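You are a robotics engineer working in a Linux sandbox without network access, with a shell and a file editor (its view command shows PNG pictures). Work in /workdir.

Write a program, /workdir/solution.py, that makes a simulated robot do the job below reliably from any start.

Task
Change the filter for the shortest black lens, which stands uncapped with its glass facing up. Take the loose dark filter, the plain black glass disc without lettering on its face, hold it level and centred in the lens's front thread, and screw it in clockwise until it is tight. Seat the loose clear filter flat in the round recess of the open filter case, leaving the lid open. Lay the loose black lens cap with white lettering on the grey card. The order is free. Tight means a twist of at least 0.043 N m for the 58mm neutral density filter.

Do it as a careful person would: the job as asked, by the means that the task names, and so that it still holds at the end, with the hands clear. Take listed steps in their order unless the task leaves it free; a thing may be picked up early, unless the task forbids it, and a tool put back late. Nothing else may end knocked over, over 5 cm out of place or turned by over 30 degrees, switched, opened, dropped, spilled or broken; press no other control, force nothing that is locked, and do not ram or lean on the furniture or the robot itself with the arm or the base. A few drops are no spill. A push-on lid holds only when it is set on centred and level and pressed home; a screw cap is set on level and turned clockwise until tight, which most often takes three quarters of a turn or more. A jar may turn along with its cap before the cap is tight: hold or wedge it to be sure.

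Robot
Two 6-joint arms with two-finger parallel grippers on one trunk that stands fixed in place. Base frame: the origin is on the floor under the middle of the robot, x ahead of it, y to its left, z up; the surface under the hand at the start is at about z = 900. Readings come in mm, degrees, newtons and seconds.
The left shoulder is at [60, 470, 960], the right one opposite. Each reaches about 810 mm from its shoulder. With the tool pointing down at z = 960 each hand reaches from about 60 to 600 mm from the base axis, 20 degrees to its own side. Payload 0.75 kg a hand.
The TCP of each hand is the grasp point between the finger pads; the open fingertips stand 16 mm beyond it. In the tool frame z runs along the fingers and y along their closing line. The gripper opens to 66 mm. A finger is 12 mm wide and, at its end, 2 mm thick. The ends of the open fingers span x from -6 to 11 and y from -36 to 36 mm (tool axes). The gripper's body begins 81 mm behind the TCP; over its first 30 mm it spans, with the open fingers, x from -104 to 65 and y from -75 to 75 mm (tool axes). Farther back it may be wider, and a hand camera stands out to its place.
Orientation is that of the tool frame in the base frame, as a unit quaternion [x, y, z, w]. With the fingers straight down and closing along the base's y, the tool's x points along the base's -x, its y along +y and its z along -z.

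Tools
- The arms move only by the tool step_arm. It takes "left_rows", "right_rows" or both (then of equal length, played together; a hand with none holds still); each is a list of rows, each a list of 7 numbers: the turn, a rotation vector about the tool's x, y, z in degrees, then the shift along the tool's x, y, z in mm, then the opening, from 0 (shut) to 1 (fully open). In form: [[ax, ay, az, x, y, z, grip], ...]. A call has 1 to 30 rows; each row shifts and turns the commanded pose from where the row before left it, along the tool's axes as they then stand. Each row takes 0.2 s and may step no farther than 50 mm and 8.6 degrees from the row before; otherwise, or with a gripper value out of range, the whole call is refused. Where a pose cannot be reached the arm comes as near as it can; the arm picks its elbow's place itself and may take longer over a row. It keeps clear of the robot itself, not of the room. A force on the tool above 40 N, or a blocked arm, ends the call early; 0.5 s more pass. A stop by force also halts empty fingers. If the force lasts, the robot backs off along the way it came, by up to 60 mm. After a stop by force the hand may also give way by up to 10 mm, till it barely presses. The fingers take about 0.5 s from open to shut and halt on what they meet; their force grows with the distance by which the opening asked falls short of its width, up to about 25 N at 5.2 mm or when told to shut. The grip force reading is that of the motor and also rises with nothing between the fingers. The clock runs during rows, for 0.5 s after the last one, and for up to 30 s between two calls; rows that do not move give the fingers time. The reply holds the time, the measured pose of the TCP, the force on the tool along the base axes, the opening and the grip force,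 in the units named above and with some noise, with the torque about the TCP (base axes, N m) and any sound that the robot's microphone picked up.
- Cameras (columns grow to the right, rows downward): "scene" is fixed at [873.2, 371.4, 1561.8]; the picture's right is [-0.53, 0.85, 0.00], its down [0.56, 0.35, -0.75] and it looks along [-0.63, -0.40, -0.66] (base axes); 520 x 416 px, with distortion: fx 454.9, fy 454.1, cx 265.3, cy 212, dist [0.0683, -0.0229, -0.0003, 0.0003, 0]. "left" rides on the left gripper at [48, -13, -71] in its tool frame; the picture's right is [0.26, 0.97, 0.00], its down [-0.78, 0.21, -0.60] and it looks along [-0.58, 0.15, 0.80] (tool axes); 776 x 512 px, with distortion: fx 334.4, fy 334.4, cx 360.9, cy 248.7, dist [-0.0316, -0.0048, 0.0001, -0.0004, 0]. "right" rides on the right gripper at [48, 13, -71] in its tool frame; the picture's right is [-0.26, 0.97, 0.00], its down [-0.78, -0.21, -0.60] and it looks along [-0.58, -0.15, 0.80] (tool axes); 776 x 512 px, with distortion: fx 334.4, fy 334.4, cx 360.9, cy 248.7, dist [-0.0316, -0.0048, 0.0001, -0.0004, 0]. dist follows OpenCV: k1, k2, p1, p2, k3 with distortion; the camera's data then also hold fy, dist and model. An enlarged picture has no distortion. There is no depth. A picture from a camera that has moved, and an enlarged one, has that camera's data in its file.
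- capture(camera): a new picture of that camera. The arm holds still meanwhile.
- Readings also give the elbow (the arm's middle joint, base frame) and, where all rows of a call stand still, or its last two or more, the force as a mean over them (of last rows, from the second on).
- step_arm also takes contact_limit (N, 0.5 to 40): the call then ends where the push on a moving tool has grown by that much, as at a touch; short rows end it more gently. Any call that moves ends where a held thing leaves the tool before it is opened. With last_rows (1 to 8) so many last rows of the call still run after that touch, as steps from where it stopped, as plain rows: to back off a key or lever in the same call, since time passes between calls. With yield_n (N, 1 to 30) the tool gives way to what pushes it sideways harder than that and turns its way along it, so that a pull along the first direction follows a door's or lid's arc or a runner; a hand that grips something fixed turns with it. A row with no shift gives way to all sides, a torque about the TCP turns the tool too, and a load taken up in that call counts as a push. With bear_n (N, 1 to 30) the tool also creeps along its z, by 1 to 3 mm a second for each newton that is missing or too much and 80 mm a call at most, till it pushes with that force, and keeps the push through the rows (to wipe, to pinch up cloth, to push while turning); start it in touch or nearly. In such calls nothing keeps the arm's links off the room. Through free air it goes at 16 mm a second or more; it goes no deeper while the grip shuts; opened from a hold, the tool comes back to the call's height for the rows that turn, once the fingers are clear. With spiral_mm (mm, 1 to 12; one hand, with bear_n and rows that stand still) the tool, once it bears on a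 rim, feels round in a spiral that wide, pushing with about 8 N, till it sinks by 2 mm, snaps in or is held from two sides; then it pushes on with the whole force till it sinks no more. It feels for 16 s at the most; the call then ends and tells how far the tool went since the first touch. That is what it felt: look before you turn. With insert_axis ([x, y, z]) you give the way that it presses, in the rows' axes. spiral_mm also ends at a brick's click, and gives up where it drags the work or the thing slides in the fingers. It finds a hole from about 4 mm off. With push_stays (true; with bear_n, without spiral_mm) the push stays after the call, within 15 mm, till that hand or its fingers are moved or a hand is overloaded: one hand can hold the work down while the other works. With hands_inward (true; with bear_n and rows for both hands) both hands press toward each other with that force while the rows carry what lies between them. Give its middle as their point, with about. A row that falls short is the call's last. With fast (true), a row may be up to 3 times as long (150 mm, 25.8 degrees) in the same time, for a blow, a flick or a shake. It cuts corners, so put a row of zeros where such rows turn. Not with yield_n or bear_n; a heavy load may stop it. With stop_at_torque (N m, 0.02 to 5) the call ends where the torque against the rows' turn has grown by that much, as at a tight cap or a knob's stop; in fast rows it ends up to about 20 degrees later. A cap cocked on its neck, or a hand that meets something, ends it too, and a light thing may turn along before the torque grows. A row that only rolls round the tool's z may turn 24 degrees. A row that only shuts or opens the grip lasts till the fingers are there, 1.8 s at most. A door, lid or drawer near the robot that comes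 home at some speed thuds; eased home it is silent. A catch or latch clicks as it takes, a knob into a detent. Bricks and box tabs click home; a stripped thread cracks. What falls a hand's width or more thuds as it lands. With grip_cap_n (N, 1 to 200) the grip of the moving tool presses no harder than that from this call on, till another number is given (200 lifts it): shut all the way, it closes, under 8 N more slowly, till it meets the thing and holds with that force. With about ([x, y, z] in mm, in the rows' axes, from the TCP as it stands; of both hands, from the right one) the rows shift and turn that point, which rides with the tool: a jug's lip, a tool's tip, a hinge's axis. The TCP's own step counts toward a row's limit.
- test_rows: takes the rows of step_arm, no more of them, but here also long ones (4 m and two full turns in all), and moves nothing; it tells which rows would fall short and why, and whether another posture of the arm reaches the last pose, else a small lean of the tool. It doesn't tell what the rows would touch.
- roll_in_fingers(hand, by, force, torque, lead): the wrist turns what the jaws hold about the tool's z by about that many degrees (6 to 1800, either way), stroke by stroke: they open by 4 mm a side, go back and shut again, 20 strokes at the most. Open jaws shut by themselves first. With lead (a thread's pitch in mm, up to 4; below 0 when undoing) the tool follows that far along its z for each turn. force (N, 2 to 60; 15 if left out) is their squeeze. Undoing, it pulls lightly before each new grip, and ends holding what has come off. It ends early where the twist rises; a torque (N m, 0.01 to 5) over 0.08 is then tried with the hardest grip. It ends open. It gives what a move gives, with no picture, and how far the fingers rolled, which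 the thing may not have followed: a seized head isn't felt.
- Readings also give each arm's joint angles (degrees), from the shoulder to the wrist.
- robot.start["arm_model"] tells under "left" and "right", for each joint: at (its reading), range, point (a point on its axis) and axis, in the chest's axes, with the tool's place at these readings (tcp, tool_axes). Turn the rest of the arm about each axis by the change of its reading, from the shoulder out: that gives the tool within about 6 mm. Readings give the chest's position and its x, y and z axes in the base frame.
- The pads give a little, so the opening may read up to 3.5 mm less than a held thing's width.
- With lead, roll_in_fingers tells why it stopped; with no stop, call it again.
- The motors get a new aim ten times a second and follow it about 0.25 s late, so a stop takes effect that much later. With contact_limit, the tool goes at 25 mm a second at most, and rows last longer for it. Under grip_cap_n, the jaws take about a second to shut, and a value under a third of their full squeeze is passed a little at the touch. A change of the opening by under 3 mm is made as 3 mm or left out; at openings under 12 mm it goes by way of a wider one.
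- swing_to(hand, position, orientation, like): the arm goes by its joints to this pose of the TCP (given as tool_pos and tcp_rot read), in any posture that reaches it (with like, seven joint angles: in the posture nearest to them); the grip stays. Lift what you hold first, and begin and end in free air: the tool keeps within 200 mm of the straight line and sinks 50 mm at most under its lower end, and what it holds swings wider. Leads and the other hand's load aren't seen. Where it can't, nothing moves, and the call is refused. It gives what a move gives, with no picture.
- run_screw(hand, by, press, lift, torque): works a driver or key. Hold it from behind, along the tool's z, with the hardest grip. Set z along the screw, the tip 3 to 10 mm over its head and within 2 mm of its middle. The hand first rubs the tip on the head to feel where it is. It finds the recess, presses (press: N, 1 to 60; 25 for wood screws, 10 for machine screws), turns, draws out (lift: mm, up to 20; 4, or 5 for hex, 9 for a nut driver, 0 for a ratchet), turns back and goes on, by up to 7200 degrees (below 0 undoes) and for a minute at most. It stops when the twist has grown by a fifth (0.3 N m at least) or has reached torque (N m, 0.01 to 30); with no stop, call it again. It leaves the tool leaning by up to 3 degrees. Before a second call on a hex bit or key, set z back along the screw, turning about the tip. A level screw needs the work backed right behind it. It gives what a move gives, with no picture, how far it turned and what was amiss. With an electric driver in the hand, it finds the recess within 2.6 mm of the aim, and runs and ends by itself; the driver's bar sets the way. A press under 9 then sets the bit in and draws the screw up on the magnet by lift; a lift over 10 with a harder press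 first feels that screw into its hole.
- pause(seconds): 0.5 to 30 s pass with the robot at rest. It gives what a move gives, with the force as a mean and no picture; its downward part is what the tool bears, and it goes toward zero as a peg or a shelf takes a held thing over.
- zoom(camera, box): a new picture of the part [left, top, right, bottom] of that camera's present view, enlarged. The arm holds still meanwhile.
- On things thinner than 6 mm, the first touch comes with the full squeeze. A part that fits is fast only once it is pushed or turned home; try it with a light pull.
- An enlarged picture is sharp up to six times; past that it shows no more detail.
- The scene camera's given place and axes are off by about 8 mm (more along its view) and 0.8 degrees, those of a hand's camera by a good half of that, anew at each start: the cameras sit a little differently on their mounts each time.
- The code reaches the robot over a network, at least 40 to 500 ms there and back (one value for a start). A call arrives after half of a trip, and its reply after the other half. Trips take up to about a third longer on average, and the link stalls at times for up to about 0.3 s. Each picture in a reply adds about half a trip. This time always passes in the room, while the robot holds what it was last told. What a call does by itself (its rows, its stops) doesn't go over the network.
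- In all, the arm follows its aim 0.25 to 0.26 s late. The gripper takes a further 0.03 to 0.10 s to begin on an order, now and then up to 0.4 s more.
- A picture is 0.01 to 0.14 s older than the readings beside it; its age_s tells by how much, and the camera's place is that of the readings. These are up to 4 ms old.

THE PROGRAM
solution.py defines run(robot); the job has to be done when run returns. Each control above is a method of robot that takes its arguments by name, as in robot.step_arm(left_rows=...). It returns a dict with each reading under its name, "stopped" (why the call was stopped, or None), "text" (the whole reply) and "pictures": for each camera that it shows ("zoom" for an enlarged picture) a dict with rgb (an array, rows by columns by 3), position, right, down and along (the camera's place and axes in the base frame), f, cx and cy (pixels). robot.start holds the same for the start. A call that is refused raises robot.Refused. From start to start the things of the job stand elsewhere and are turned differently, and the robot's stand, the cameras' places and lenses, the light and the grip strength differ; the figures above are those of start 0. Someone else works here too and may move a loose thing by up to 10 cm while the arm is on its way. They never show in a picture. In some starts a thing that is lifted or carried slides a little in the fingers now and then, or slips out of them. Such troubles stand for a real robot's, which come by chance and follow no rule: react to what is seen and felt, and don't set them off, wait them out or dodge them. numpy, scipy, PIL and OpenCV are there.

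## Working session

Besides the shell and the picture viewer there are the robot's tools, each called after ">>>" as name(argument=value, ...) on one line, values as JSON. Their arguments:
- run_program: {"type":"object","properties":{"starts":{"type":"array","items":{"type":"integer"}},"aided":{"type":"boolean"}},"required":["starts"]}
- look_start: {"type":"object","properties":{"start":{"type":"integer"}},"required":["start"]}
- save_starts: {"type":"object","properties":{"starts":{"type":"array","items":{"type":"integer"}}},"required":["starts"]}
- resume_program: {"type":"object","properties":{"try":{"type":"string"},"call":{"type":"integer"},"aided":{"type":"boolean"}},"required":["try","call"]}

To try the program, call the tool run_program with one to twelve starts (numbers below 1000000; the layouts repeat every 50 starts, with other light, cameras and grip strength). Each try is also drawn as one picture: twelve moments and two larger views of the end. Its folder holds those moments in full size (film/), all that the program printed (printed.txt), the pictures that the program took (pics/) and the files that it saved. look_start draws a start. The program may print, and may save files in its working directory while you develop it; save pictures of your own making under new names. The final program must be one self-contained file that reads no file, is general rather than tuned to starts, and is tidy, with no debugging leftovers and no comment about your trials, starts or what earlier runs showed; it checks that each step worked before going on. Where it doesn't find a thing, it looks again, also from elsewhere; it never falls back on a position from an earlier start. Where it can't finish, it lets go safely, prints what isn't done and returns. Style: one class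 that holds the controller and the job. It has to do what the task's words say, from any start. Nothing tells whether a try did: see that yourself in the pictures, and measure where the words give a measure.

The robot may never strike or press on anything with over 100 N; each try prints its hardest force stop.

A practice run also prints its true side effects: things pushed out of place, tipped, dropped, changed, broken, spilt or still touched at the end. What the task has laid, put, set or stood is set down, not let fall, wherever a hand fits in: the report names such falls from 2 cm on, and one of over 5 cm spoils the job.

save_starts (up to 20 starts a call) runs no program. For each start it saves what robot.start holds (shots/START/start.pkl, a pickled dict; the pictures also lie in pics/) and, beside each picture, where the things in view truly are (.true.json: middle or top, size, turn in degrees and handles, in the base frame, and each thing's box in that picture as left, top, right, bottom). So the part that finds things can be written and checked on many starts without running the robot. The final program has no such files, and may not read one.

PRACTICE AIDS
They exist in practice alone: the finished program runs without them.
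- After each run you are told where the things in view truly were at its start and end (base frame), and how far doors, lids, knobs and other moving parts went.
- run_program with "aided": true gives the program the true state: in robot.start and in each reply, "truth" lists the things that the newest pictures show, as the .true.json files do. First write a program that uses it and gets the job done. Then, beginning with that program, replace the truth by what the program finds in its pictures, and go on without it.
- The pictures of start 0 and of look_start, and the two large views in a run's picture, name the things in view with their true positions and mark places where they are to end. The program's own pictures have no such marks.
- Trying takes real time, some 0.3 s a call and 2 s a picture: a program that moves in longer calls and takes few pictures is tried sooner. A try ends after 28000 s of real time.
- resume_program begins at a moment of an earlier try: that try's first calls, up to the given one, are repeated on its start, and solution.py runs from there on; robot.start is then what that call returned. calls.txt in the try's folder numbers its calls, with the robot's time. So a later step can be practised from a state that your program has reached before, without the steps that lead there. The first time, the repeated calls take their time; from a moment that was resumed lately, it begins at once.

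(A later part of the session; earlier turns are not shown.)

```bash
cd /workdir; cat dev/p1.py dev/p2.py; cat dev/mk.sh dev/sum.sh dev/tr.sh
```

```text
"""Change a lens filter with two soft arms.

Each arm first calibrates itself against the things on the table, since its readings are some
degrees off. From then on it measures every part close up, beside its own fingertips, just before
it acts on it, and looks again afterwards. Lengths are in mm and angles in degrees.
"""
from types import SimpleNamespace

import cv2
import numpy as np
from scipy.optimize import least_squares
from scipy.spatial.transform import Rotation

TABLE = 900.0
UP = np.array([0.0, 0.0, 1.0])
JOINTS = [0, 1, 3, 4, 5, 6]                  # the readings list one joint that doesn't move
SIDE = {"left": 1, "right": -1}
ZONE = np.array([[225.0, -520.0], [720.0, 560.0]])      # the part of the table that is searched
MIDDLE = np.stack(np.broadcast_arrays(*np.ogrid[200:561:10, -320:321:10], TABLE), -1)      # where both hands reach
TIP = 15.6                                   # from the TCP to the fingertips
STRETCH = 3.0                                # what is left of an arm's reach, and of a joint's range
# Usual errors of an arm: its joints' zeros, the turn and shift of its base, those of its camera.
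ERROR_SIZES = np.array([1.0, 1.0, 1.0, 3.0, 3.0, 3.0, 0.3, 0.3, 0.3, 5.0, 5.0, 5.0, 4.0, 4.0, 4.0, 0.4, 0.4, 0.4])
FLOOR = np.diag([0.15, 0.15, 0.15, 0.3, 0.3]) ** 2      # what no sighting is better than
# By how much the command has to lead each joint as it turns backward and forward, and per mm of the arm's reach.
LAG = np.array([[-0.16, -0.05, -0.85, -0.15, -0.3, -0.3], [0.16, 1.0, 0.15, 0.15, 0.3, 0.3]])
LAG_PER_MM = np.outer([-0.005, -0.0026], [0, 1, 0, 0, 0, 0])
PRESS = np.array([0, 1.25, 0.45, 0, 0, 0])   # the further lead with which the tool pushes straight down
GAMMA = 1.6                                  # from a pixel's value to its light
STILL = np.array([0.03, 0.04, 0.06, 0.07, 0.07, 0.3])      # a joint this near its goal is left alone

CRUISE = 105.0                               # the fingertips' height over the table between places
HOVER = 18.0                                 # their height over a thing that is being measured
# A held disc's foot: along the tool's x (the dark one is to spin on its axis), and under the fingertips.
GRIPS = {"dark": (0.3, 3.1), "clear": (3.5, 3.3), "cap": (4.5, 3.0)}
SQUEEZE = 22.0                               # N
LEANS = range(0, 41, 4)
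LOOKOUTS = [(260, 160, 0), (270, 350, 0), (420, 150, -20), (380, 260, -110), (400, 160, 110)]      # x, y, yaw
# Calibration views: which of two things, yaw from the arm's bearing, lean, distance short of it, height.
VIEWS = [(0, 0, 0, 0, 105), (0, 120, 0, 10, 105), (0, -120, 0, 10, 105), (0, 0, 15, 0, 105), (0, -30, 0, 50, 170),
         (1, -70, 0, 0, 105), (1, 70, 0, 30, 105)]
BULK = {"dark": (31, 7), "clear": (31, 7), "cap": (31, 8), "lens": (41, 64), "case": (52, 7), "card": (78, 2)}
RECESS = np.array([0.0, 0.0, 3.0])           # from the case's foot to the floor of its recess
PLAY = 0.85                                  # farther off the middle, a filter rests on the recess's edge
MOUTH = np.array([0.0, 0.0, 63.0])           # from the lens's foot to its thread
STROKE = 330.0                               # what the wrist can roll in one go
THREAD = 700.0                               # how far the dark filter runs freely; it sinks 1.5 mm on the way
TIGHT = 0.11                                 # N m: the 0.043 asked for, the wrist's friction and the reading's noise
PUSH = 1.3                                   # holds the lens fast on the table, yet the filter doesn't slide in the pads
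EASY_REACH = 520.0                           # farther from its shoulder, an upright hand keeps its height badly


# ---------------------------------------------------------------------------------------- geometry

def unit(v):
    return v / np.linalg.norm(v, axis=-1, keepdims=True)


def turn(vector):
    """Rotation matrix of a rotation vector."""
    return Rotation.from_rotvec(np.asarray(vector, float), degrees=True).as_matrix()


def turned(matrix):
    """Rotation vector of a rotation matrix."""
    return Rotation.from_matrix(matrix).as_rotvec(degrees=True)


def heading(yaw):
    return np.array([np.cos(np.radians(yaw)), np.sin(np.radians(yaw)), 0.0])


def attitude(yaw, lean=0.0):
    """Tool axes with the fingers down, leaning about their closing line toward the heading yaw."""
    return turn([0, 0, yaw]) @ turn([0, -lean, 0]) @ np.diag([-1.0, 1.0, -1.0])


def on_table(xy, height=0.0):
    return np.array([xy[0], xy[1], TABLE + height])


def solid(profile, half=(0.0, 0.0)):
    """A stack of (radius, height) rings, or of rectangles if half their sides are given."""
    profile = np.array(profile, float)
    rings = [profile[:1]] + [np.linspace(a, b, int(abs(b[1] - a[1]) / 2.6) + 2)[1:]
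                             for a, b in zip(profile, profile[1:])]
    return SimpleNamespace(rings=np.vstack(rings), half=np.array(half),
                           radius=profile[:, 0].max() + np.hypot(*half), height=profile[:, 1].max())


# Seen from above, a wall mirrors the table and only the top rim shows; seen aslant, the whole body does.
RIMS = {
    "clear": solid([(30.0, 7.0)]),
    "dark": solid([(30.0, 7.0)]),
    "cap": solid([(30.15, 3.0), (30.15, 7.0), (29.1, 8.0)]),
    "lens": solid([(34.66, 60.6), (33.1, 63.0)]),
    "case": solid([(0.0, 3.0)], half=(33.5, 37.0)),
    "card": solid([(0.0, 2.0)], half=(65.0, 50.0)),
}
BODIES = {
    "dark": solid([(29.0, 0.0), (30.0, 2.0), (30.0, 7.0)]),
    "lens": solid([(33.0, 0.0), (33.4, 14.0), (36.5, 25.0), (36.5, 54.3), (34.7, 60.5), (33.1, 63.0)]),
}
# The edge of a filter's glass: its radius as it appears, its height, and whether the ring is the lighter side.
GLASS = {"dark": (26.3, 5.0, 1), "clear": (26.4, 5.0, -1)}
# The three straight edges that outline the end of the open finger on the tool's +y side.
FINGER_EDGES = np.array([[[0.04, 33.0, 15.60], [6.82, 33.0, 15.54]],
                         [[-2.12, 33.19, 13.61], [-9.20, 35.13, -6.39]],
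                         [[8.68, 36.57, 13.53], [11.10, 41.71, 1.53]]])
FINGER = np.array([(x, y, TIP - back) for back in range(0, 96, 6)
                   for x in (-2 - 0.35 * back, 9 + 0.2 * back) for y in (33, 36 + 0.43 * back)])
HAND = np.vstack([FINGER, FINGER * [1, -1, 1], [(64, y, -58) for y in range(-36, 37, 18)],
                  [(x, y, -81) for x in range(-104, 66, 24) for y in range(-75, 76, 25)]])


# ---------------------------------------------------------------------------------------- pictures

def picture(raw):
    """A picture with its camera's data; wood is bright in "warm" even where it lies in shadow."""
    rgb = cv2.GaussianBlur(raw["rgb"].astype(np.float32), (0, 0), 0.6)
    axes = np.array([raw["right"], raw["down"], raw["along"]]).T
    return SimpleNamespace(
        eye=np.array(raw["position"], float), axes=Rotation.from_matrix(axes).as_matrix(),
        f=np.array([raw["f"], raw.get("fy", raw["f"])]), c=np.array([raw["cx"], raw["cy"]]),
        k=np.array(raw.get("dist", [0.0, 0.0])), size=np.array(rgb.shape[1::-1]),
        grey=rgb @ np.float32([0.5, 0.4, 0.1]), warm=np.maximum(rgb @ np.float32([1.9, 0.0, -1.62]), 0) + 10,
        yellow=(rgb[..., 0] - rgb[..., 2]) / (rgb[..., 0] + rgb[..., 2] + 30))


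def pixels(pic, points):
    """Pixels of points given in the camera's frame."""
    x = np.clip(points[..., :2] / np.maximum(points[..., 2:], 1.0), -1.6, 1.6)
    r2 = (x ** 2).sum(-1, keepdims=True)
    return x * (1 + pic.k[0] * r2 + pic.k[1] * r2 ** 2) * pic.f + pic.c


def rays(pic, uv):
    """Rays through pixels, in the camera's frame."""
    x = bent = (uv - pic.c) / pic.f
    for _ in range(6):
        r2 = (x ** 2).sum(-1, keepdims=True)
        x = bent / (1 + pic.k[0] * r2 + pic.k[1] * r2 ** 2)
    return np.concatenate([x, np.ones_like(x[..., :1])], -1)


def sample(image, uv):
    """Values at a two-dimensional array of pixels; NaN outside the image."""
    uv = uv.astype(np.float32)
    return cv2.remap(image, uv[..., 0], uv[..., 1], cv2.INTER_LINEAR, borderValue=np.nan)


def hide_fingers(pic, eye, axes):
    """Blank the open fingers in the picture of a camera that sits at eye in the tool frame."""
    for side in (1, -1):
        hull = cv2.convexHull(pixels(pic, (FINGER[:48] * [1, side, 1] - eye) @ axes).astype(np.int32))
        for image in (pic.grey, pic.warm, pic.yellow):
            cv2.fillConvexPoly(image, hull, np.nan)


def edge_marks(pic, points, along, outward):
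    """Pixel, direction and outward normal of edge points given in the camera's frame."""
    uv = pixels(pic, points)
    tangent = unit(pixels(pic, points + 0.1 * along) - uv + 1e-9)
    normal = tangent[:, ::-1] * [1, -1]
    flip = np.sign(((pixels(pic, points + 0.1 * outward) - uv) * normal).sum(1))
    return uv, tangent, normal * flip[:, None]


def find_edges(image, marks, reach):
    """The strongest step from dark to light within reach pixels of each mark."""
    uv, tangent, normal = marks
    reach = round(reach)
    steps = np.arange(-reach - 4, reach + 4.1, 0.5)
    line = uv[:, None] + normal[:, None] * steps[:, None]
    values = np.mean([sample(image, line + k * tangent[:, None]) for k in (-1.2, 0, 1.2)], 0)
    log = np.log(values + 25)
    rise = np.nan_to_num(log[:, 8:] - log[:, :-8])[:, 4:-4]
    best = rise.argmax(1) + 8
    light = np.take_along_axis(values, best[:, None] + np.arange(-7, 8), 1) ** GAMMA
    low = np.minimum.accumulate(light[:, ::-1], 1)[:, ::-1]
    share = (low - low[:, :1]) / (low[:, -1:] - low[:, :1] + 1e-6)
    place = steps[best] + 3.75 - 0.5 * share.sum(1)
    return uv + normal * place[:, None], (rise.max(1) > 0.3) & np.isfinite(place)


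def miss(shape, centre, axes, directions):
    """By how much rays from the camera pass outside the outline of a shape."""
    eye, d = -centre @ axes, directions @ axes
    xy = eye[:2] + ((shape.rings[:, 1] - eye[2]) / d[:, 2:])[..., None] * d[:, None, :2]
    over = np.abs(xy) - shape.half
    return (np.hypot(*np.maximum(over, 0).T).T + np.minimum(over.max(-1), 0) - shape.rings[:, 0]).min(1)


def outline(pic, shape, centre, axes, count=96):
    """Marks along the outline of a shape that stands at centre, in the camera's frame."""
    angle = (np.arange(count) + 0.5) * 2 * np.pi / count
    out = np.stack([np.cos(angle), np.sin(angle), 0 * angle], 1)
    base = 0 * out
    if shape.half.any():
        base = out / np.abs(out).max(1, keepdims=True)
        out = np.trunc(base * 1.000001)
        base = base * np.append(shape.half, 0)
    rings = base[:, None] + out[:, None] * shape.rings[:, :1] + UP * shape.rings[:, 1:]
    rings = centre + rings @ axes.T
    outermost = np.abs(miss(shape, centre, axes, rings.reshape(-1, 3))).reshape(count, -1).argmin(1)
    return edge_marks(pic, rings[np.arange(count), outermost], np.cross(UP, out) @ axes.T, out @ axes.T)


def fit_outline(pic, shape, centre, axes, slack, tilt=4.0, rise=100.0):
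    """Fit a shape to its outline, from a guess that is good to slack mm, tilt degrees and rise mm of height.

    Returns its pose in the camera's frame, the share of the outline that was seen, and the
    covariance of the position and the tilt.
    """
    scale = np.linalg.norm(centre + axes[:, 2] * shape.height) / pic.f[0]
    reach, x = max(slack / scale, 3.0), np.zeros(6)
    stiff = 2 / np.array([100, 100, rise, tilt, tilt, 10])
    for reach in np.append(np.geomspace(reach, 3.0, int(np.log(reach / 3) / 0.7 + 1.5)), 3.0):
        marks = outline(pic, shape, centre + axes @ x[:3], axes @ turn(x[3:]))
        (uv, found), (other, also) = [find_edges(image, marks, reach) for image in (pic.warm, pic.grey)]
        uv, found = np.where(found[:, None], uv, other), found | also
        if found.sum() < 20:
            return None
        seen, noise = rays(pic, uv[found]), max(0.25 * reach * scale, 0.12)

        def misses(y):
            return miss(shape, centre + axes @ y[:3], axes @ turn(y[3:]), seen) / noise

        fit = least_squares(lambda y: np.append(soften(misses(y)), stiff * y), x,
                            method="lm", max_nfev=60, xtol=1e-4, ftol=1e-4)
        x = fit.x
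    good = np.abs(misses(x)) < 1.6
    rows, centre = fit.jac[:-6][good], centre + axes @ x[:3]
    rows[:, :3] = rows[:, :3] @ axes.T
    cover = np.linalg.inv(rows.T @ rows * 0.6 + np.diag([0.01, 0.01, 0.01, 0.003, 0.003, 0.01]))[:5, :5]
    cover[:3, :3] += np.outer(centre, centre) * (0.001 + 0.3 * scale / shape.radius) ** 2
    return SimpleNamespace(centre=centre, axes=axes @ turn(x[3:]), share=good.sum() / len(found), cover=cover)


def soften(residuals):
    """Residuals whose squares add up to the Cauchy loss, so that stray ones count little."""
    return np.sign(residuals) * np.sqrt(np.log1p(residuals ** 2))


def find_glass(pic, eye, axes, name, spot, rise):
    """The foot of a filter that lies near a spot and up to rise mm higher or lower, by the edge of its glass, or None."""
    radius, height, sign = GLASS[name]
    log, out = np.log(pic.grey + 15), np.array([heading(a) for a in range(0, 360, 5)])
    ray = spot + UP * height - eye
    for span, step, depth in ((6.0, 0.25, 0.0), (0.6, 0.1, rise)):
        grid = np.mgrid[-span:span + 0.01:step, -span:span + 0.01:step, -depth:depth + 0.01:0.1].reshape(3, -1).T
        spots = spot + grid @ [[1, 0, 0], [0, 1, 0], ray / ray[2]]
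        inner, outer = [sample(log, pixels(pic, (spots[:, None] + UP * height + r * out - eye) @ axes))
                        for r in (radius - 0.45, radius + 0.45)]
        votes = np.clip(np.nan_to_num(2 * sign * (outer - inner)), -0.4, 1).mean(1)
        spot = spots[votes > votes.max() - 0.01].mean(0)
    return spot if votes.max() > 0.5 else None


def propose(pic, eye, axes, far):
    """Rough places (shape's name, xy, yaw) of what looks like a thing of the job from this pose."""
    cell = 2.0
    low, high = np.maximum(ZONE[0] - 70, eye[:2] - far), np.minimum(ZONE[1] + 70, eye[:2] + far)
    grid = np.stack(np.meshgrid(*[np.arange(a, b, cell) for a, b in zip(low, high)]), -1)
    uv = pixels(pic, (np.dstack([grid, np.full(grid.shape[:2], TABLE)]) - eye) @ axes)
    log, yellow = np.log(sample(pic.grey, uv) + 25), sample(pic.yellow, uv)
    darkest = cv2.erode(np.nan_to_num(log, nan=9.0), cv2.getStructuringElement(cv2.MORPH_ELLIPSE, (5, 5)))
    log = np.nan_to_num(log)
    spots = grid[::2, ::2]
    usable = (log[::2, ::2] > 0) & ((spots > ZONE[0]) & (spots < ZONE[1])).all(-1)
    usable &= np.linalg.norm(spots - eye[:2], axis=-1) < far - 60
    if not usable.any():
        return []
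    ways = np.array([heading(a)[:2] for a in range(0, 360, 15)])
    proposals = []

    def peaks(score, least):
        score = score * usable
        for _ in range(4):
            i = np.unravel_index(score.argmax(), score.shape)
            if score[i] < least:
                break
            yield i
            score = score * (np.linalg.norm(spots - spots[i], axis=-1) > 40)

    def step(light, dark):
        return np.clip(sample(log, (light - low) / cell) - sample(darkest, (dark - low) / cell), 0, 0.7) / 0.7
< truncated lines 288-305 >
...          proposals += [(name, spots[i], yaw + extra) for extra in ((0, 90) if name == "case" else (0,))]

    wood = np.nan_to_num(yellow) > 0.5 * np.nanpercentile(yellow, 85)
    plain = ~wood & (log > np.percentile(log[wood], 50) - 0.85) if wood.any() else wood
    box = np.stack(np.meshgrid(*[np.arange(-100.0, 101, 2 * cell)] * 2), -1)
    scores = []
    for yaw in range(0, 180, 15):
        out = (np.abs(box @ turn([0, 0, yaw])[:2, :2]) - RIMS["card"].half).max(-1)
        shares = [cv2.filter2D(mask[::2, ::2].astype(np.float32), -1, part / part.sum(), borderType=cv2.BORDER_CONSTANT)
                  for mask, part in ((plain, (out < -3) & (out > -20)), (wood, (out > 3) & (out < 15)))]
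        scores.append(shares[0] * shares[1])
    return proposals + [("card", spots[i], 15.0 * np.argmax(scores, 0)[i]) for i in peaks(np.max(scores, 0), 0.4)]


def face_of(pic, fit):
    """Which of the three discs this is, by its face; None if it is none of them or can't be told."""
    xy = np.stack(np.meshgrid(*[np.arange(-38.0, 38.1, 0.5)] * 2), -1)
    uv = pixels(pic, fit.centre + np.dstack([xy, np.full(xy.shape[:2], 6.0)]) @ fit.axes.T)
    grey, yellow, radius = sample(pic.grey, uv), sample(pic.yellow, uv), np.linalg.norm(xy, axis=-1)
    inside, around = radius < 20, (radius > 35) & np.isfinite(grey)
    if np.isnan(grey[inside]).any() or not around.any():
        return None
    ground = np.percentile(grey[around], 70)
    if np.percentile(grey[inside], 25) > 0.55 * ground:
        return "clear" if np.median(yellow[inside]) > 0.6 * np.median(yellow[around]) else None
    grey = cv2.GaussianBlur(np.nan_to_num(grey), (0, 0), 1.2)
    strokes = cv2.morphologyEx(grey, cv2.MORPH_TOPHAT, np.ones((19, 19))) / ground
    strokes = cv2.blur(strokes, (7, 7))
    run = np.arange(-15.0, 15.1)[:, None]
    lines = np.array([run * heading(a)[:2] + side * heading(a + 90)[:2] for a in range(0, 180, 6) for side in range(-4, 5, 2)])
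    lettering = np.percentile(sample(strokes, 2 * lines + 76), 20, axis=1).max()
    return "cap" if lettering > 0.06 else "dark" if lettering < 0.04 else None


def detect(pic, eye, axes, far, doubt):
    """The things of the job in a picture taken from a pose that is known to doubt degrees."""
    found = {}
    for kind, xy, yaw in propose(pic, eye, axes, far):
        centre = (on_table(xy) - eye) @ axes
        distance = np.linalg.norm(centre)
        steep = eye[2] - TABLE > 0.75 * distance
        for shape in [BODIES.get(kind, RIMS[kind])] + [RIMS[kind]] * bool(steep and kind in BODIES):
            fit = fit_outline(pic, shape, centre, axes.T @ turn([0, 0, yaw]), 14 if kind == "card" else 8, doubt + 1)
            if fit is None or fit.share < (0.6 if kind == "card" else 0.68):
                continue
            if abs((eye + axes @ fit.centre)[2] - TABLE) > 6 + distance * (0.03 + 0.02 * doubt):
                continue
            name = face_of(pic, fit) if kind == "dark" else kind
            if name and (name not in found or fit.share > found[name].share):
                found[name] = fit
    return found


def fit_fingers(pic, eye, axes, slack):
    """Edges of the open fingertips, as pairs (edge's ends in the tool frame, rays), or None.

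    The camera is guessed to sit at eye with these axes in the tool frame, to within slack mm.
    """
    edges = np.vstack([FINGER_EDGES, FINGER_EDGES * [1, -1, 1]])
    ends = np.repeat(edges, 12, 0)
    along = ends[:, 1] - ends[:, 0]
    points = ends[:, 0] + along * np.tile(np.linspace(0, 1, 12), 6)[:, None]
    outward = points - np.array([1.0, 0.0, 8.0]) - [0, 34, 0] * np.sign(points)

    def marks(x):
        at, to = eye + x[:3], turn(x[3:]) @ axes
        return edge_marks(pic, (points - at) @ to, unit(along) @ to, unit(outward) @ to)

    def misses(x):
        planes = unit(np.cross(ends[found, 0] - eye - x[:3], along[found]))
        return (seen @ (turn(x[3:]) @ axes).T * planes).sum(1) * pic.f[0]

    x = np.zeros(6)
    uv, tangent, normal = marks(x)
    span = np.arange(-1, 1.001, 0.02) * slack * pic.f[0] / 100
    shifts = np.stack(np.meshgrid(span, span), -1).reshape(-1, 1, 2)
    log = np.log(pic.grey + 25)
    votes = np.clip(np.nan_to_num(sample(log, uv + shifts + 5 * normal) - sample(log, uv + shifts - 5 * normal)), -0.7, 0.7)
    uv = uv + np.repeat([shifts[half.mean(1).argmax(), 0] for half in np.hsplit(votes, 2)], 36, 0)
    for reach in (12, 6, 3):
        uv, found = find_edges(pic.grey, (uv, tangent, normal), reach)
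        if found.sum() < 66:
            return None
        seen = unit(rays(pic, uv[found]))
        x = least_squares(lambda y: np.append(soften(misses(y) * 4 / reach), y[3:]), x, method="lm").x
        uv, tangent, normal = marks(x)
    good = np.abs(misses(x)) < 1.2
    return (ends[found][good], seen[good]) if good.sum() >= 62 else None


# --------------------------------------------------------------------------------------------- arms

def new_arm(name, start):
    """What is known of an arm: its model, its errors so far, and what its camera has seen."""
    model = start["arm_model"][name]
    chest = np.array(start["chest position"])
    axis = np.array(model["axis"])[JOINTS]
    tool, camera = Rotation.from_quat(start[name + "_tcp_rot"]).as_matrix(), picture(start["pictures"][name])
    return SimpleNamespace(
        name=name, at=np.array(model["at"])[JOINTS], range=np.array(model["range"])[JOINTS],
        point=np.array(model["point"])[JOINTS] + chest, axis=unit(axis), tcp=model["tcp"] + chest,
        axes=Rotation.from_matrix(np.transpose(model["tool_axes"])).as_matrix(),
        spin=np.sign(axis[5] @ model["tool_axes"][2]),
        camera=camera, eye=(camera.eye - start[name + "_tool_pos"]) @ tool, gaze=tool.T @ camera.axes,
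        errors=np.zeros(len(ERROR_SIZES)), fingers=None, calibrated=False, parked=False,
        q=None, aim=None, trim=np.zeros((2, 6)), grip=1.0, held=None)


def forward(arm, q):
    """Position and axes of the tool by the bare model, and their derivatives by the joints."""
    spins = turn(((q - arm.at)[..., None] * arm.axis).reshape(-1, 3)).reshape(q.shape + (3, 3))
    shift, axes, points, lines = np.zeros(q.shape[:-1] + (3,)), np.eye(3), [], []
    for i, point in enumerate(arm.point):
        points.append(shift + axes @ point)
        axes = axes @ spins[..., i, :, :]
        lines.append(axes @ arm.axis[i])
        shift = points[-1] - axes @ point
    position, lines = shift + axes @ arm.tcp, np.array(lines)
    slopes = np.concatenate([np.radians(np.cross(lines, position - np.array(points))), lines], -1)
    return position, axes @ arm.axes, slopes.T


def refine(arm, q, position, axes):
    """Joint angles near q that agree with a pose as it is read, which is finer than they are."""
    now, facing, slopes = forward(arm, q)
    off = np.append(position - now, turned(axes @ facing.T))
    return q + np.linalg.solve(slopes.T @ slopes + np.eye(6), slopes.T @ off)


def tool_pose(arm, q, errors=None):
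    """Where the tool truly is at these joint readings."""
    errors = arm.errors if errors is None else errors
    position, axes, _ = forward(arm, q + errors[:6])
    base = turn(errors[6:9])
    return (position - arm.point[1]) @ base.T + arm.point[1] + errors[9:12], base @ axes


def camera_mount(arm, errors=None):
    """Place and axes of a hand's camera in its tool frame."""
    errors = arm.errors if errors is None else errors
    return arm.eye + errors[12:15], turn(errors[15:18]) @ arm.gaze


def camera_pose(arm, q, errors=None):
    position, axes = tool_pose(arm, q, errors)
    eye, gaze = camera_mount(arm, errors)
    return position + axes @ eye, axes @ gaze


def joints_for(arm, position, axes, near=None, spare=STRETCH / 2):
    """The joint readings at which the tool truly has this pose, or None if that leaves less reach to spare."""
    base = turn(arm.errors[6:9])
    position, axes = (position - arm.point[1] - arm.errors[9:12]) @ base + arm.point[1], base.T @ axes
    links = np.linalg.norm(np.diff([arm.point[1], arm.point[2], arm.point[4], arm.tcp], axis=0), axis=1)
    if np.linalg.norm(position - links[2] * axes[:, 2] - arm.point[1]) > links[0] + links[1] - spare:
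        return None
    q = arm.at if near is None else near + arm.errors[:6]
    for _ in range(40):
        now, turned_to, slopes = forward(arm, q)
        step = np.linalg.lstsq(slopes, np.append(position - now, turned(axes @ turned_to.T)), rcond=None)[0]
        q = q + step / max(1.0, np.abs(step[:5]).max() / 12)
        if np.abs(step).max() < 1e-3:
            q = (q - arm.errors[:6] + 180) % 360 - 180
            return q if (np.abs(q - arm.range.mean(1)) < np.ptp(arm.range, axis=1) / 2 - min(spare, STRETCH)).all() else None
    return None


def bearing(arm, spot):
    return np.degrees(np.arctan2(spot[1] - arm.point[1, 1], spot[0] - arm.point[1, 0]))


def distance(arm, spot):
    return np.linalg.norm((spot - arm.point[1])[:2])


def tips(arm):
    """The point between the fingertips, and the tool's axes."""
    position, axes = tool_pose(arm, arm.q)
    return position + TIP * axes[:, 2], axes


def leaning(arm, tip, axes, spare):
    """The tool's pose with the fingertips at a point, leaning outward as far as the arm's reach needs."""
    for lean in np.arange(0, 45, 0.5):
        tilted = turn(-lean * heading(bearing(arm, tip) + 90)) @ axes
        if joints_for(arm, tip - TIP * tilted[:, 2], tilted, spare=spare) is not None:
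            return tip - TIP * tilted[:, 2], tilted
    raise Setback("a place is out of reach")


def gripping(name, spot, axes):
    """The point between the fingertips when they hold a disc that has its foot at a spot."""
    along, over = GRIPS[name]
    return spot + UP * over - along * axes[:, 0]


def on_plane(eye, axes, point):
    """The place on the table of what a camera sees at a point."""
    ray = axes @ point
    return on_table(eye + ray * (TABLE - eye[2]) / ray[2])


def calibrate(arm, seen):
    """Estimate the errors of an arm's readings and of its camera's mount from what it has seen."""
    q, centres = np.array([s.q for s in seen]), np.array([s.fit.centre for s in seen])
    frames = np.array([s.fit.axes for s in seen])
    weights = np.array([np.linalg.cholesky(np.linalg.inv(s.fit.cover + FLOOR)).T for s in seen])

    def misses(x, marks, scale):
        errors, spots = x[:18], np.column_stack([x[18:].reshape(-1, 2), np.full(marks.max() + 1, TABLE)])
        eyes, axes = camera_pose(arm, q, errors)
        up = np.degrees(np.einsum("ni,nij->nj", axes[:, 2], frames))
        off = np.column_stack([np.einsum("ni,nij->nj", spots[marks] - eyes, axes) - centres, -up[:, 1], up[:, 0]])
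        parts = [scale * soften(np.einsum("nij,nj->ni", weights, off).ravel() / scale), errors / ERROR_SIZES]
        if arm.fingers:
            ends, directions = arm.fingers
            eye, gaze = camera_mount(arm, errors)
            planes = unit(np.cross(ends[:, 0] - eye, ends[:, 1] - ends[:, 0]))
            parts.append((directions @ gaze.T * planes).sum(1) / 0.003)
        return np.concatenate(parts)

    for jump, scale in ((70.0, 20.0), (70.0, 4.0), (5.0, 2.0)):
        spots, marks, latest = [], [], {}
        for s in seen:
            spot = on_plane(*camera_pose(arm, s.q), s.fit.centre)[:2]
            if s.name not in latest or np.linalg.norm(spot - spots[latest[s.name]]) > jump:
                latest[s.name] = len(spots)
                spots.append(spot)
            marks.append(latest[s.name])
        fit = least_squares(misses, np.append(arm.errors, spots), args=(np.array(marks), scale),
                            method="lm", x_scale="jac", max_nfev=600, ftol=1e-4)
        arm.errors = fit.x[:18]
    arm.calibrated = True


def straight_path(arm, position, axes, pace):
    """Joint angles along a smooth, straight way to a true pose, and the way each joint turns there."""
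    goal = joints_for(arm, position, axes)
    start, facing = tool_pose(arm, arm.q)
    bend = np.arccos(min(facing[:, 2] @ axes[:, 2], 1))
    swing = np.degrees(np.cross(facing[:, 2], axes[:, 2])) / np.sinc(bend / np.pi)
    roll = turned((turn(swing) @ facing).T @ axes)[2]
    roll += 360 * round((arm.spin * (goal[5] - arm.q[5]) - roll) / 360)
    count = int(1.5 * max(np.linalg.norm(position - start) / pace, np.degrees(bend) / 4, abs(roll) / 8)) + 1
    shares = 0.5 - 0.5 * np.cos(np.linspace(0, np.pi, count + 1))
    path = [arm.q]
    for share in shares[1:-1]:
        q = joints_for(arm, start + share * (position - start),
                       turn(share * swing) @ facing @ turn([0, 0, share * roll]), path[-1])
        path.append(arm.q + share * (goal - arm.q) if q is None else q)
    path = np.array(path + [goal])
    rates = np.diff(path, axis=0) / np.diff(shares)[:, None]
    return path, (np.sign(rates) * (np.abs(rates) > STILL))[[0, *range(count)]]


def lead(arm, q, ways=0):
    """By how much the command has to lead the joints at q, against gravity and against friction on their ways."""
    radius = np.linalg.norm((forward(arm, q)[0] - arm.point[1])[..., :2], axis=-1)
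    lag = LAG + arm.trim + radius[..., None, None] * LAG_PER_MM
    return lag.mean(-2) + ways * np.diff(lag, axis=-2)[..., 0, :] / 2


def learn_lead(arm, ways):
    """Trim the lead by how far the last move has left the tool from its goal."""
    slopes = forward(arm, arm.q)[2] * np.repeat([1, 3], 3)[:, None]
    short = arm.aim - lead(arm, arm.q, ways) - arm.q
    short = np.linalg.solve(slopes.T @ slopes + 2 * np.eye(6), slopes.T @ slopes @ short)
    gain = np.where(ways == [[-1], [1]], 0.45, 0.2)
    arm.trim = np.clip(arm.trim + gain * np.clip(short, -0.5, 0.5), -0.7, 0.7)


def rows_between(start, end):
    """Rows, without the opening, that take the command from one pose to another."""
    spin, shift = turned(start[1].T @ end[1]), (end[0] - start[0]) @ start[1]
    count = int(max(np.linalg.norm(spin) / 8.5, np.linalg.norm(shift) / 48)) + 1
    return [np.append(spin, shift @ turn(spin * i / count)) / count for i in range(count)]
cd /workdir/dev; cat p1.py p2.py p3.py "$@" > ../solution.py; python3 -c "import ast;ast.parse(open('/workdir/solution.py').read())"
# sum.sh run start : key lines
grep -h "!!\|inspect_case\|inspect_dark\|tighten\|run_in\|check_hold\|take_off\|lower" /workdir/runs/$1_start$2/trace.txt | sed 's/  */ /g; s/\[ /[/g' | cut -c1-${3:-130}
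grep -B3 "tighten" /workdir/runs/$1_start$2/trace.txt | grep roll | sed 's/  */ /g; s/\[ /[/g' | cut -c1-170
python3 - <<F
import pickle
L=pickle.load(open('/workdir/runs/$1_start$2/log.pkl','rb')); t=L[-1][3]['truth']
print({n:(t[n]['tilt'],t[n]['foot_top_z']) for n in ('clear','cap','dark') if n in t})
F
# tr.sh run start from to : compact trace
awk -v a=$3 -v b=$4 '$1>=a && $1<=b' /workdir/runs/$1_start$2/trace.txt | grep -v "^ *[0-9]* t *[0-9]* *\(look\|grasp\)" | sed 's/  */ /g; s/\[ /[/g; s/\. \]/]/g' | cut -c1-${5:-190}
```

```bash
cd /workdir; cat dev/spy.py; cat runs/031_start10/printed.txt | head -40; grep -n "!!" runs/031_start10/trace.txt | head -20
```

```text
# ---- dev only
import pickle, functools, time as _time
np.set_printoptions(suppress=True,linewidth=200,precision=2)
NM={'dark':'58mm neutral density filter','clear':'58mm UV filter','cap':'standard prime front cap','case':'58mm UV filter case','lens':'standard prime lens','card':'plastic grey card'}
class Spy:
    def __init__(s,r): s.r=r; s.start=r.start; s.Refused=r.Refused; s.log=[('start',None,r.start,None)]; s.job=None; s.stack=[]; s.truth={}; s.lines=[]; s.see(r.start)
    def see(s,o):
        for t in o.get('truth',[]):
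            for n in NM:
                if t['name']==NM[n] and 'centre' in t: s.truth[n]=t
    def __getattr__(s,n):
        def f(**k):
            out=getattr(s.r,n)(**k); s.see(out); j=s.job
            s.log.append((n,k,out,dict(tag=list(s.stack),errors={a.name:a.errors.copy() for a in j.arms},q={a.name:a.q.copy() for a in j.arms},trim={a.name:a.trim.copy() for a in j.arms},aim={a.name:a.aim for a in j.arms},truth=dict(s.truth)) if j else None)); return out
        return f
    def say(s,*a): s.lines.append('%3d t%4.0f '%(len(s.log)-1,s.job.readings['time_s'])+' '.join(str(x) for x in a))
    def save(s): pickle.dump(s.log,open('log.pkl','wb')); open('trace.txt','w').write('\n'.join(s.lines)+'\n')
def _short(x):
    if isinstance(x,SimpleNamespace): return getattr(x,'name',None) or ([k for k in RIMS if RIMS[k] is x]+['shape'])[0] if not hasattr(x,'share') else 'fit %s up %s sh %.2f'%(x.spot,np.degrees(x.up[:2]),x.share)
    if isinstance(x,np.ndarray): return str(x.round(1)) if x.ndim==1 else str(x.round(2).tolist()) if x.shape==(2,3) else ''
    if isinstance(x,dict): return ','.join(x)
    if isinstance(x,(tuple,list)): return ' '.join(_short(y) for y in x)
    return '' if x is None else '%.4g'%x if isinstance(x,float) else str(x)[:60]
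def _state(j,a):
    t,A=tips(a); r=j.readings
    return 'tip %s tilt %s q5 %.0f gap %s Fz %s tw %.3f'%(t.round(1),np.degrees(A[:2,2]).round(1),a.q[5],r[a.name+'_finger_gap'],r[a.name+'_wrist_force'][2],j.twist(a))
def _tr(spy,*names):
    return ' '.join('%s%s/%d/%d/%s'%(n,[int(v) for v in t['centre'][:2]],t['yaw'],t['tilt'],int(t['foot_top_z'][0])) for n in names for t in [spy.truth.get(n)] if t)
def _wrap(name):
    f=getattr(FilterChange,name)
    @functools.wraps(f)
    def g(j,*a,**k):
        spy=j.robot; spy.stack.append(name); n0=len(spy.log); out='!'
        try:
            out=f(j,*a,**k); return out
        except Exception as e:
            out='!! %s'%e; raise
        finally:
            spy.stack.pop(); arm=a[0] if a and hasattr(a[0],'spin') else None; extra=''
            if name in ('shut','release','touch_down','roll','carry','grasp') : extra=_state(j,arm)
            if name in ('roll','release'): extra+=' '+_tr(spy,'lens','dark') if 'screw_in_dark' in spy.stack else ''
            if name=='check_hold' and arm.held: extra='foot %s'%arm.held.foot
            if name=='survey': extra=str(arm.errors.round(1))
            if name=='measure' : extra=_tr(spy,*[n for n in NM if n in spy.truth and np.linalg.norm(np.subtract(spy.truth[n]['centre'],a[2])[:2])<40])
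            if name in ("run_in","tighten"): extra=str(j.screwed)
            spy.say(' '*len(spy.stack)+name,*[_short(x) for x in a[:3]],'[%d]'%(len(spy.log)-n0),'->',out[:150] if isinstance(out,str) else _short(out),extra)
    setattr(FilterChange,name,g)
for _n in 'shut release roll carry grasp check_hold survey measure look locate pick set_down bare_spot lay_cap seat_clear set_on_lens inspect_dark inspect_case set_in_case run_in tighten take_off_lens lower screw_in_dark'.split(): _wrap(_n)
def run(robot):
    spy=Spy(robot); j=FilterChange(spy); spy.job=j
    try: j.run()
    finally: spy.save()
Trying to seat the clear filter in the case: the left arm doesn't come to rest
Trying to seat the clear filter in the case: the clear isn't to be found
Trying to seat the clear filter in the case: the clear isn't to be found
Trying to seat the clear filter in the case: the clear isn't to be found
Trying to seat the clear filter in the case: the clear isn't to be found
Trying to seat the clear filter in the case: the clear isn't to be found
Not done: seat the clear filter in the case
90:232 t 370   carry left [491.1 311.2 913. ]  [3] -> !! the left arm doesn't come to rest tip [494.8 309.8 916.5] tilt [0.2 0.1] q5 -1 gap 39.2 Fz 2.1 tw 0.020
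91:232 t 370  set_in_case left [491.1 311.2 900. ]  [3] -> !! the left arm doesn't come to rest 
92:232 t 370 seat_clear [74] -> !! the left arm doesn't come to rest 
109:283 t 466 seat_clear [46] -> !! the clear isn't to be found 
125:331 t 560 seat_clear [48] -> !! the clear isn't to be found 
141:377 t 653 seat_clear [46] -> !! the clear isn't to be found 
157:423 t 746 seat_clear [46] -> !! the clear isn't to be found 
173:469 t 839 seat_clear [46] -> !! the clear isn't to be found 
```

```bash
cd /workdir; for s in 1 3 4 6 8 9 11 12 47; do echo "== $s"; sh dev/sum.sh 031 $s 110; done
```

```text
== 1
 96 t 202 measure right cap [304.5 -248.4 900. ] [1] -> !! a thing isn't where it was expected 
 96 t 202 pick right cap 0 [10] -> !! a thing isn't where it was expected 
 96 t 202 lay_cap [15] -> !! a thing isn't where it was expected 
120 t 254 check_hold right [1] -> foot [4.76 -0.51 2. ]
158 t 328 check_hold left [6] -> foot [5.3 0. 1.37]
202 t 407 check_hold left [1] -> foot [4.02 -0.03 2.83]
223 t 448 inspect_case left [461.7 396.1 900. ] [8] -> [0.2 -0.1 -0. ] [0.3 0.1 0. ] 
250 t 508 check_hold right [1] -> foot [0.26 -0.07 2.64]
258 t 526 check_hold right shape [0] -> foot [-0.18 -0.29 4.09]
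267 t 547 inspect_dark right [1] -> [-0.1 0. -1.2] 
272 t 557 run_in right [9] -> 329.3118189146901
279 t 577 inspect_dark right [1] -> [0. 0.1 -1.1] 
286 t 602 run_in right [4] -> 658.7896701091131
293 t 621 inspect_dark right [1] -> [0. -0. -1.8] 
311 t 651 tighten right [13] -> True 747.899986819709
316 t 660 inspect_dark right [1] -> [0.2 -0.1 -1.9] 
308 t 647 roll right 10 4 [1] -> 9.72 tip [361.5 -47. 966.5] tilt [0.4 0.1] q5 -86 gap 57.0 Fz 16.1 tw 0.160 lens[362, -45]/-106/0/908 dark[362, -45]/26/0/961
309 t 648 roll right 10 4 [1] -> 10.18 tip [361.1 -47.7 966.6] tilt [0.3 -0. ] q5 -75 gap 57.0 Fz 5.4 tw 0.125 lens[361, -45]/-115/0/908 dark[361, -45]/16/0/961
{'clear': (0, [903.0, 910.0]), 'cap': (0, [902.0, 910.0]), 'dark': (0, [962.0, 969.0])}
== 3
109 t 182 check_hold right [1] -> foot [3.94 -0.35 2.09]
138 t 237 check_hold left [1] -> foot [6.22 0.12 2.07]
173 t 292 check_hold left [1] -> foot [4.06 0.03 3.25]
194 t 326 inspect_case left [438. 377.7 900. ] [8] -> [0.5 0.3 0. ] [0.5 0.5 0. ] 
223 t 378 check_hold right [1] -> foot [-0.02 -0.1 2.2 ]
231 t 394 check_hold right shape [0] -> foot [-0.07 -0.11 2.19]
240 t 410 inspect_dark right [1] -> [0.1 -0.1 -1.1] 
245 t 418 run_in right [9] -> 329.54562058472
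252 t 436 inspect_dark right [1] -> [0.2 0. -0.9] 
262 t 455 run_in right [4] -> 658.8162686418552
269 t 473 inspect_dark right [1] -> [0.1 -0. -1.5] 
288 t 498 tighten right [15] -> True 768.3089727977339
293 t 506 inspect_dark right [1] -> [0.1 0. -1.8] 
285 t 494 roll right 10 4 [1] -> 10.22 tip [367.7 -49.5 965.8] tilt [0.2 0.2] q5 -65 gap 59.3 Fz 7.6 tw 0.173 lens[361, -44]/-128/0/908 dark[361, -44]/-11/0/961
286 t 495 roll right 10 4 [1] -> 9.982 tip [367.8 -49.6 965.8] tilt [0.2 0.2] q5 -55 gap 59.3 Fz 7.0 tw 0.164 lens[361, -45]/-138/0/908 dark[361, -45]/-21/0/961
{'clear': (0, [903.0, 910.0]), 'cap': (0, [902.0, 910.0]), 'dark': (0, [962.0, 969.0])}
== 4
106 t 164 check_hold right [1] -> foot [5.67 0.17 2.32]
148 t 229 check_hold left [1] -> foot [3.14 -0.03 3.08]
168 t 262 inspect_case left [348.6 229.1 900. ] [8] -> [0.1 -0. -0. ] [0.2 0.5 0. ] 
194 t 312 check_hold right [1] -> foot [-0.12 -0.02 3.11]
202 t 327 check_hold right shape [0] -> foot [-1.14 -0.02 3.12]
212 t 344 run_in right [4] -> 329.29404659333125
219 t 362 inspect_dark right [1] -> [0. 0. -1.1] 
229 t 381 run_in right [4] -> 658.7299179438191
237 t 400 inspect_dark right [1] -> [-0. 0. -2.] 
254 t 422 tighten right [13] -> True 747.5734850538156
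259 t 430 inspect_dark right [1] -> [0. -0. -2.] 
251 t 418 roll right 10 4 [1] -> 9.772 tip [372.7 -122.3 964.7] tilt [-0.2 0.1] q5 -85 gap 59.1 Fz 10.5 tw 0.207 lens[378, -121]/-108/0/908 dark[378, -121]/8/0/961
252 t 420 roll right 10 4 [1] -> 9.966 tip [372.8 -122.2 964.7] tilt [-0.2 0.1] q5 -76 gap 59.1 Fz 10.2 tw 0.190 lens[378, -121]/-118/0/908 dark[378, -121]/-2/0/961
{'clear': (0, [903.0, 910.0]), 'cap': (0, [902.0, 910.0]), 'dark': (0, [962.0, 969.0])}
== 6
116 t 214 check_hold right [1] -> foot [4.21 0.02 1.61]
144 t 273 check_hold left [1] -> foot [6.95 0.03 1.22]
185 t 336 check_hold left [1] -> foot [3.69 -0.07 3.24]
214 t 381 inspect_case left [473.5 219.8 900. ] [8] -> [0.4 -0.7 -0. ] [0.5 -0.5 0. ] 
244 t 439 check_hold right [1] -> foot [0.09 -0.01 2.97]
252 t 456 check_hold right shape [0] -> foot [0.05 -0.03 2.97]
260 t 478 run_in right [4] -> 329.4171520435086
267 t 496 inspect_dark right [1] -> [0.1 0. -1. ] 
274 t 519 run_in right [4] -> 658.9468862876065
281 t 538 inspect_dark right [1] -> [0. 0. -1.7] 
301 t 567 tighten right [15] -> True 767.6211535783299
306 t 576 inspect_dark right [1] -> [0. 0. -1.8] 
298 t 562 roll right 10 4 [1] -> 10.24 tip [379. -117.1 964.8] tilt [-0.2 -0.5] q5 -65 gap 59.2 Fz 6.8 tw 0.129 lens[377, -122]/-129/0/908 dark[377, -122]/-9/0/961
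299 t 564 roll right 10 4 [1] -> 9.702 tip [379.2 -116.9 964.7] tilt [-0.1 -0.4] q5 -56 gap 59.2 Fz 10.4 tw 0.194 lens[377, -121]/-138/0/908 dark[377, -121]/-19/0/961
{'clear': (0, [903.0, 910.0]), 'cap': (0, [902.0, 910.0]), 'dark': (0, [962.0, 969.0])}
== 8
102 t 185 check_hold right [1] -> foot [4.3 -0.22 2.84]
148 t 258 check_hold left [1] -> foot [7.62 -0.01 1.31]
151 t 267 set_down left [593.4 135.3 902. ] [3] -> !! the cap has slipped out 
151 t 267 lay_cap [70] -> !! the cap has slipped out 
171 t 294 check_hold left [1] -> foot [6.07 -0.01 3.86]
206 t 351 check_hold left [1] -> foot [3.79 -0.02 2.75]
229 t 391 inspect_case left [401.3 265.1 900. ] [8] -> [0.4 -0.3 -0. ] [0.6 0. -0. ] 
271 t 460 check_hold right [1] -> foot [0.75 -0.07 3.37]
279 t 477 check_hold right shape [0] -> foot [0.47 -0.24 4.56]
288 t 492 inspect_dark right [1] -> [0.1 -0. -1.1] 
297 t 505 run_in right [13] -> 329.37872608775103
304 t 524 inspect_dark right [1] -> [-0. 0. -1.3] 
316 t 551 run_in right [4] -> 659.088804629103
323 t 569 inspect_dark right [1] -> [-0.1 -0. -2.6] 
339 t 593 tighten right [13] -> False 747.7726189258397
344 t 601 inspect_dark right [1] -> [-0.2 -0. -2.5] 
353 t 616 tighten right [6] -> True 777.1358951461426
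358 t 622 inspect_dark right [1] -> [-0.1 -0. -2.4] 
336 t 589 roll right 10 4 [1] -> 9.616 tip [356.3 -36.4 965.1] tilt [-0.3 -0.1] q5 -86 gap 58.8 Fz 4.2 tw 0.171 lens[361, -47]/-107/0/908 dark[361, -47]/26/0/961
337 t 590 roll right 10 4 [1] -> 10.18 tip [356.4 -36.5 963.4] tilt [-0.3 -0.2] q5 -76 gap 58.6 Fz 4.9 tw 0.152 lens[361, -47]/-116/0/908 dark[361, -47]/18/0/961
350 t 612 roll right 10 4 [1] -> 10.01 tip [356.4 -35.9 966.5] tilt [0.1 -0. ] q5 -145 gap 58.8 Fz 7.4 tw 0.173 lens[362, -46]/-135/0/908 dark[362, -46]/-2/0/961
351 t 613 roll right 10 4 [1] -> 9.922 tip [356.3 -35.9 966.4] tilt [0.1 -0. ] q5 -135 gap 58.8 Fz 15.2 tw 0.156 lens[362, -46]/-145/0/908 dark[362, -46]/-12/0/961
{'clear': (0, [903.0, 910.0]), 'cap': (0, [902.0, 910.0]), 'dark': (0, [962.0, 969.0])}
== 9
101 t 180 measure right cap [301. -258.7 900. ] [1] -> !! a thing isn't where it was expected 
101 t 180 pick right cap 20 [8] -> !! a thing isn't where it was expected 
101 t 180 lay_cap [11] -> !! a thing isn't where it was expected 
120 t 212 check_hold right [1] -> foot [5.29 -0.15 2.3 ]
121 t 215 set_down right [526.1 -65.7 902. ] [1] -> !! the cap has slipped out 
121 t 215 lay_cap [18] -> !! the cap has slipped out 
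143 t 253 check_hold right [1] -> foot [5.94 -0.16 1.8 ]
186 t 328 check_hold left [1] -> foot [4.02 -0. 5.25]
189 t 335 seat_clear [28] -> !! the clear has slipped out 
200 t 356 inspect_case left [357.9 239.1 900. ] [6] -> 
227 t 397 check_hold left [1] -> foot [3.69 0.01 3.89]
247 t 433 inspect_case left [357.9 239.1 900. ] [8] -> [-0.3 -0. -0. ] [-0.4 0.2 0. ] 
273 t 487 check_hold right [1] -> foot [0.05 -0.02 3.02]
282 t 506 check_hold right shape [0] -> foot [0.01 -0.04 3. ]
290 t 528 run_in right [4] -> 329.4129129594984
297 t 547 inspect_dark right [1] -> [0. -0. -1.] 
305 t 565 run_in right [4] -> 659.0222461355786
312 t 584 inspect_dark right [1] -> [0.1 0. -1.6] 
328 t 608 tighten right [12] -> True 737.7206532803997
333 t 616 inspect_dark right [1] -> [-0. -0. -1.8] 
325 t 604 roll right 10 4 [1] -> 9.235 tip [390.7 -128.9 966.9] tilt [-0.2 -0.1] q5 -95 gap 58.9 Fz 16.5 tw 0.210 lens[379, -122]/-98/0/908 dark[379, -122]/20/0/961
326 t 606 roll right 10 4 [1] -> 9.849 tip [390.2 -128.2 967.1] tilt [-0.2 -0.1] q5 -86 gap 58.9 Fz 9.7 tw 0.146 lens[378, -121]/-108/0/908 dark[378, -121]/11/0/961
{'clear': (0, [903.0, 910.0]), 'cap': (0, [902.0, 910.0]), 'dark': (0, [962.0, 969.0])}
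== 11
108 t 179 check_hold right [1] -> foot [4.85 -0.28 1.96]
137 t 234 check_hold left [1] -> foot [5.97 -0.02 2.4 ]
176 t 289 check_hold left [1] -> foot [2.93 0.02 2.92]
206 t 330 inspect_case left [504.7 247.5 900. ] [8] -> [0.1 -0.1 0. ] [0.1 0.1 0. ] 
232 t 381 check_hold right [1] -> foot [0.82 0.02 2.31]
240 t 398 check_hold right shape [0] -> foot [0.8 0.01 2.27]
248 t 418 run_in right [4] -> 329.9844076249559
255 t 436 inspect_dark right [1] -> [0.1 -0.2 -1.1] 
268 t 457 run_in right [4] -> 659.398731225732
275 t 475 inspect_dark right [1] -> [0.1 -0. -1.5] 
291 t 496 tighten right [13] -> True 748.0622580722678
296 t 504 inspect_dark right [1] -> [0.1 -0. -1.6] 
288 t 493 roll right 10 4 [1] -> 9.993 tip [425.6 -113.6 964.6] tilt [0.1 0.1] q5 -86 gap 58.8 Fz 16.0 tw 0.188 lens[430, -120]/-108/0/908 dark[430, -120]/12/0/961
289 t 494 roll right 10 4 [1] -> 9.97 tip [425.4 -113.8 964.5] tilt [0.1 0.1] q5 -76 gap 58.8 Fz 15.9 tw 0.156 lens[429, -120]/-118/0/908 dark[429, -120]/2/0/961
{'clear': (0, [903.0, 910.0]), 'cap': (0, [902.0, 910.0]), 'dark': (0, [962.0, 969.0])}
== 12
100 t 194 measure right cap [277.8 -231.4 900. ] [1] -> !! a thing isn't where it was expected 
100 t 194 pick right cap 20 [8] -> !! a thing isn't where it was expected 
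100 t 194 lay_cap [11] -> !! a thing isn't where it was expected 
119 t 228 check_hold right [1] -> foot [5.3 -0.13 2.9 ]
157 t 307 check_hold left [1] -> foot [2.98 0.07 2.82]
191 t 365 inspect_case left [487.7 116.7 900. ] [8] -> [-0.2 -0.1 -0. ] [-0.2 0. 0. ] 
218 t 425 check_hold right [1] -> foot [0.26 -0.03 2.8 ]
226 t 443 check_hold right shape [0] -> foot [0.22 -0.04 2.8 ]
238 t 466 run_in right [4] -> 329.6891249258216
245 t 485 inspect_dark right [1] -> [0. -0. -1.] 
253 t 505 run_in right [4] -> 659.2851787168865
260 t 525 inspect_dark right [1] -> [0. 0. -1.8] 
277 t 552 tighten right [13] -> True 748.6203635159048
282 t 561 inspect_dark right [1] -> [0. -0. -1.9] 
274 t 548 roll right 10 4 [1] -> 9.899 tip [375.5 -113.4 964.1] tilt [-0.2 -0.4] q5 -85 gap 59.2 Fz 6.0 tw 0.136 lens[379, -120]/-109/0/908 dark[379, -120]/9/0/961
275 t 550 roll right 10 4 [1] -> 10.19 tip [375.4 -113.4 964.1] tilt [-0.2 -0.4] q5 -75 gap 59.2 Fz 5.8 tw 0.168 lens[379, -120]/-119/0/908 dark[379, -120]/-1/0/961
{'clear': (0, [903.0, 910.0]), 'cap': (0, [902.0, 910.0]), 'dark': (0, [962.0, 969.0])}
== 47
 97 t 154 check_hold right [1] -> foot [5.45 -0.11 2.52]
136 t 217 check_hold left [1] -> foot [4.09 0.07 2.49]
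160 t 252 inspect_case left [493.4 98.9 900. ] [8] -> [0.4 0.2 -0. ] [0.6 0.5 0. ] 
194 t 311 check_hold right [1] -> foot [0.23 -0.04 3.56]
202 t 326 check_hold right shape [0] -> foot [0.2 -0.04 3.54]
210 t 346 run_in right [4] -> 329.7145840857537
217 t 364 inspect_dark right [1] -> [0.1 0. -1. ] 
224 t 380 run_in right [4] -> 659.3853540699196
231 t 398 inspect_dark right [1] -> [0.1 0.1 -1.6] 
250 t 422 tighten right [13] -> True 748.0533809565866
255 t 429 inspect_dark right [1] -> [0.4 0.1 -1.3] 
247 t 418 roll right 10 4 [1] -> 10.2 tip [384.1 -121.9 965.3] tilt [0.1 -0. ] q5 -85 gap 59.3 Fz 14.2 tw 0.158 lens[379, -120]/-109/0/908 dark[379, -120]/7/0/961
248 t 419 roll right 10 4 [1] -> 9.88 tip [384.1 -121.9 965.2] tilt [0.1 -0. ] q5 -76 gap 59.3 Fz 14.5 tw 0.188 lens[379, -120]/-119/0/908 dark[379, -120]/-3/0/961
{'clear': (0, [903.0, 910.0]), 'cap': (0, [902.0, 910.0]), 'dark': (0, [962.0, 969.0])}
```

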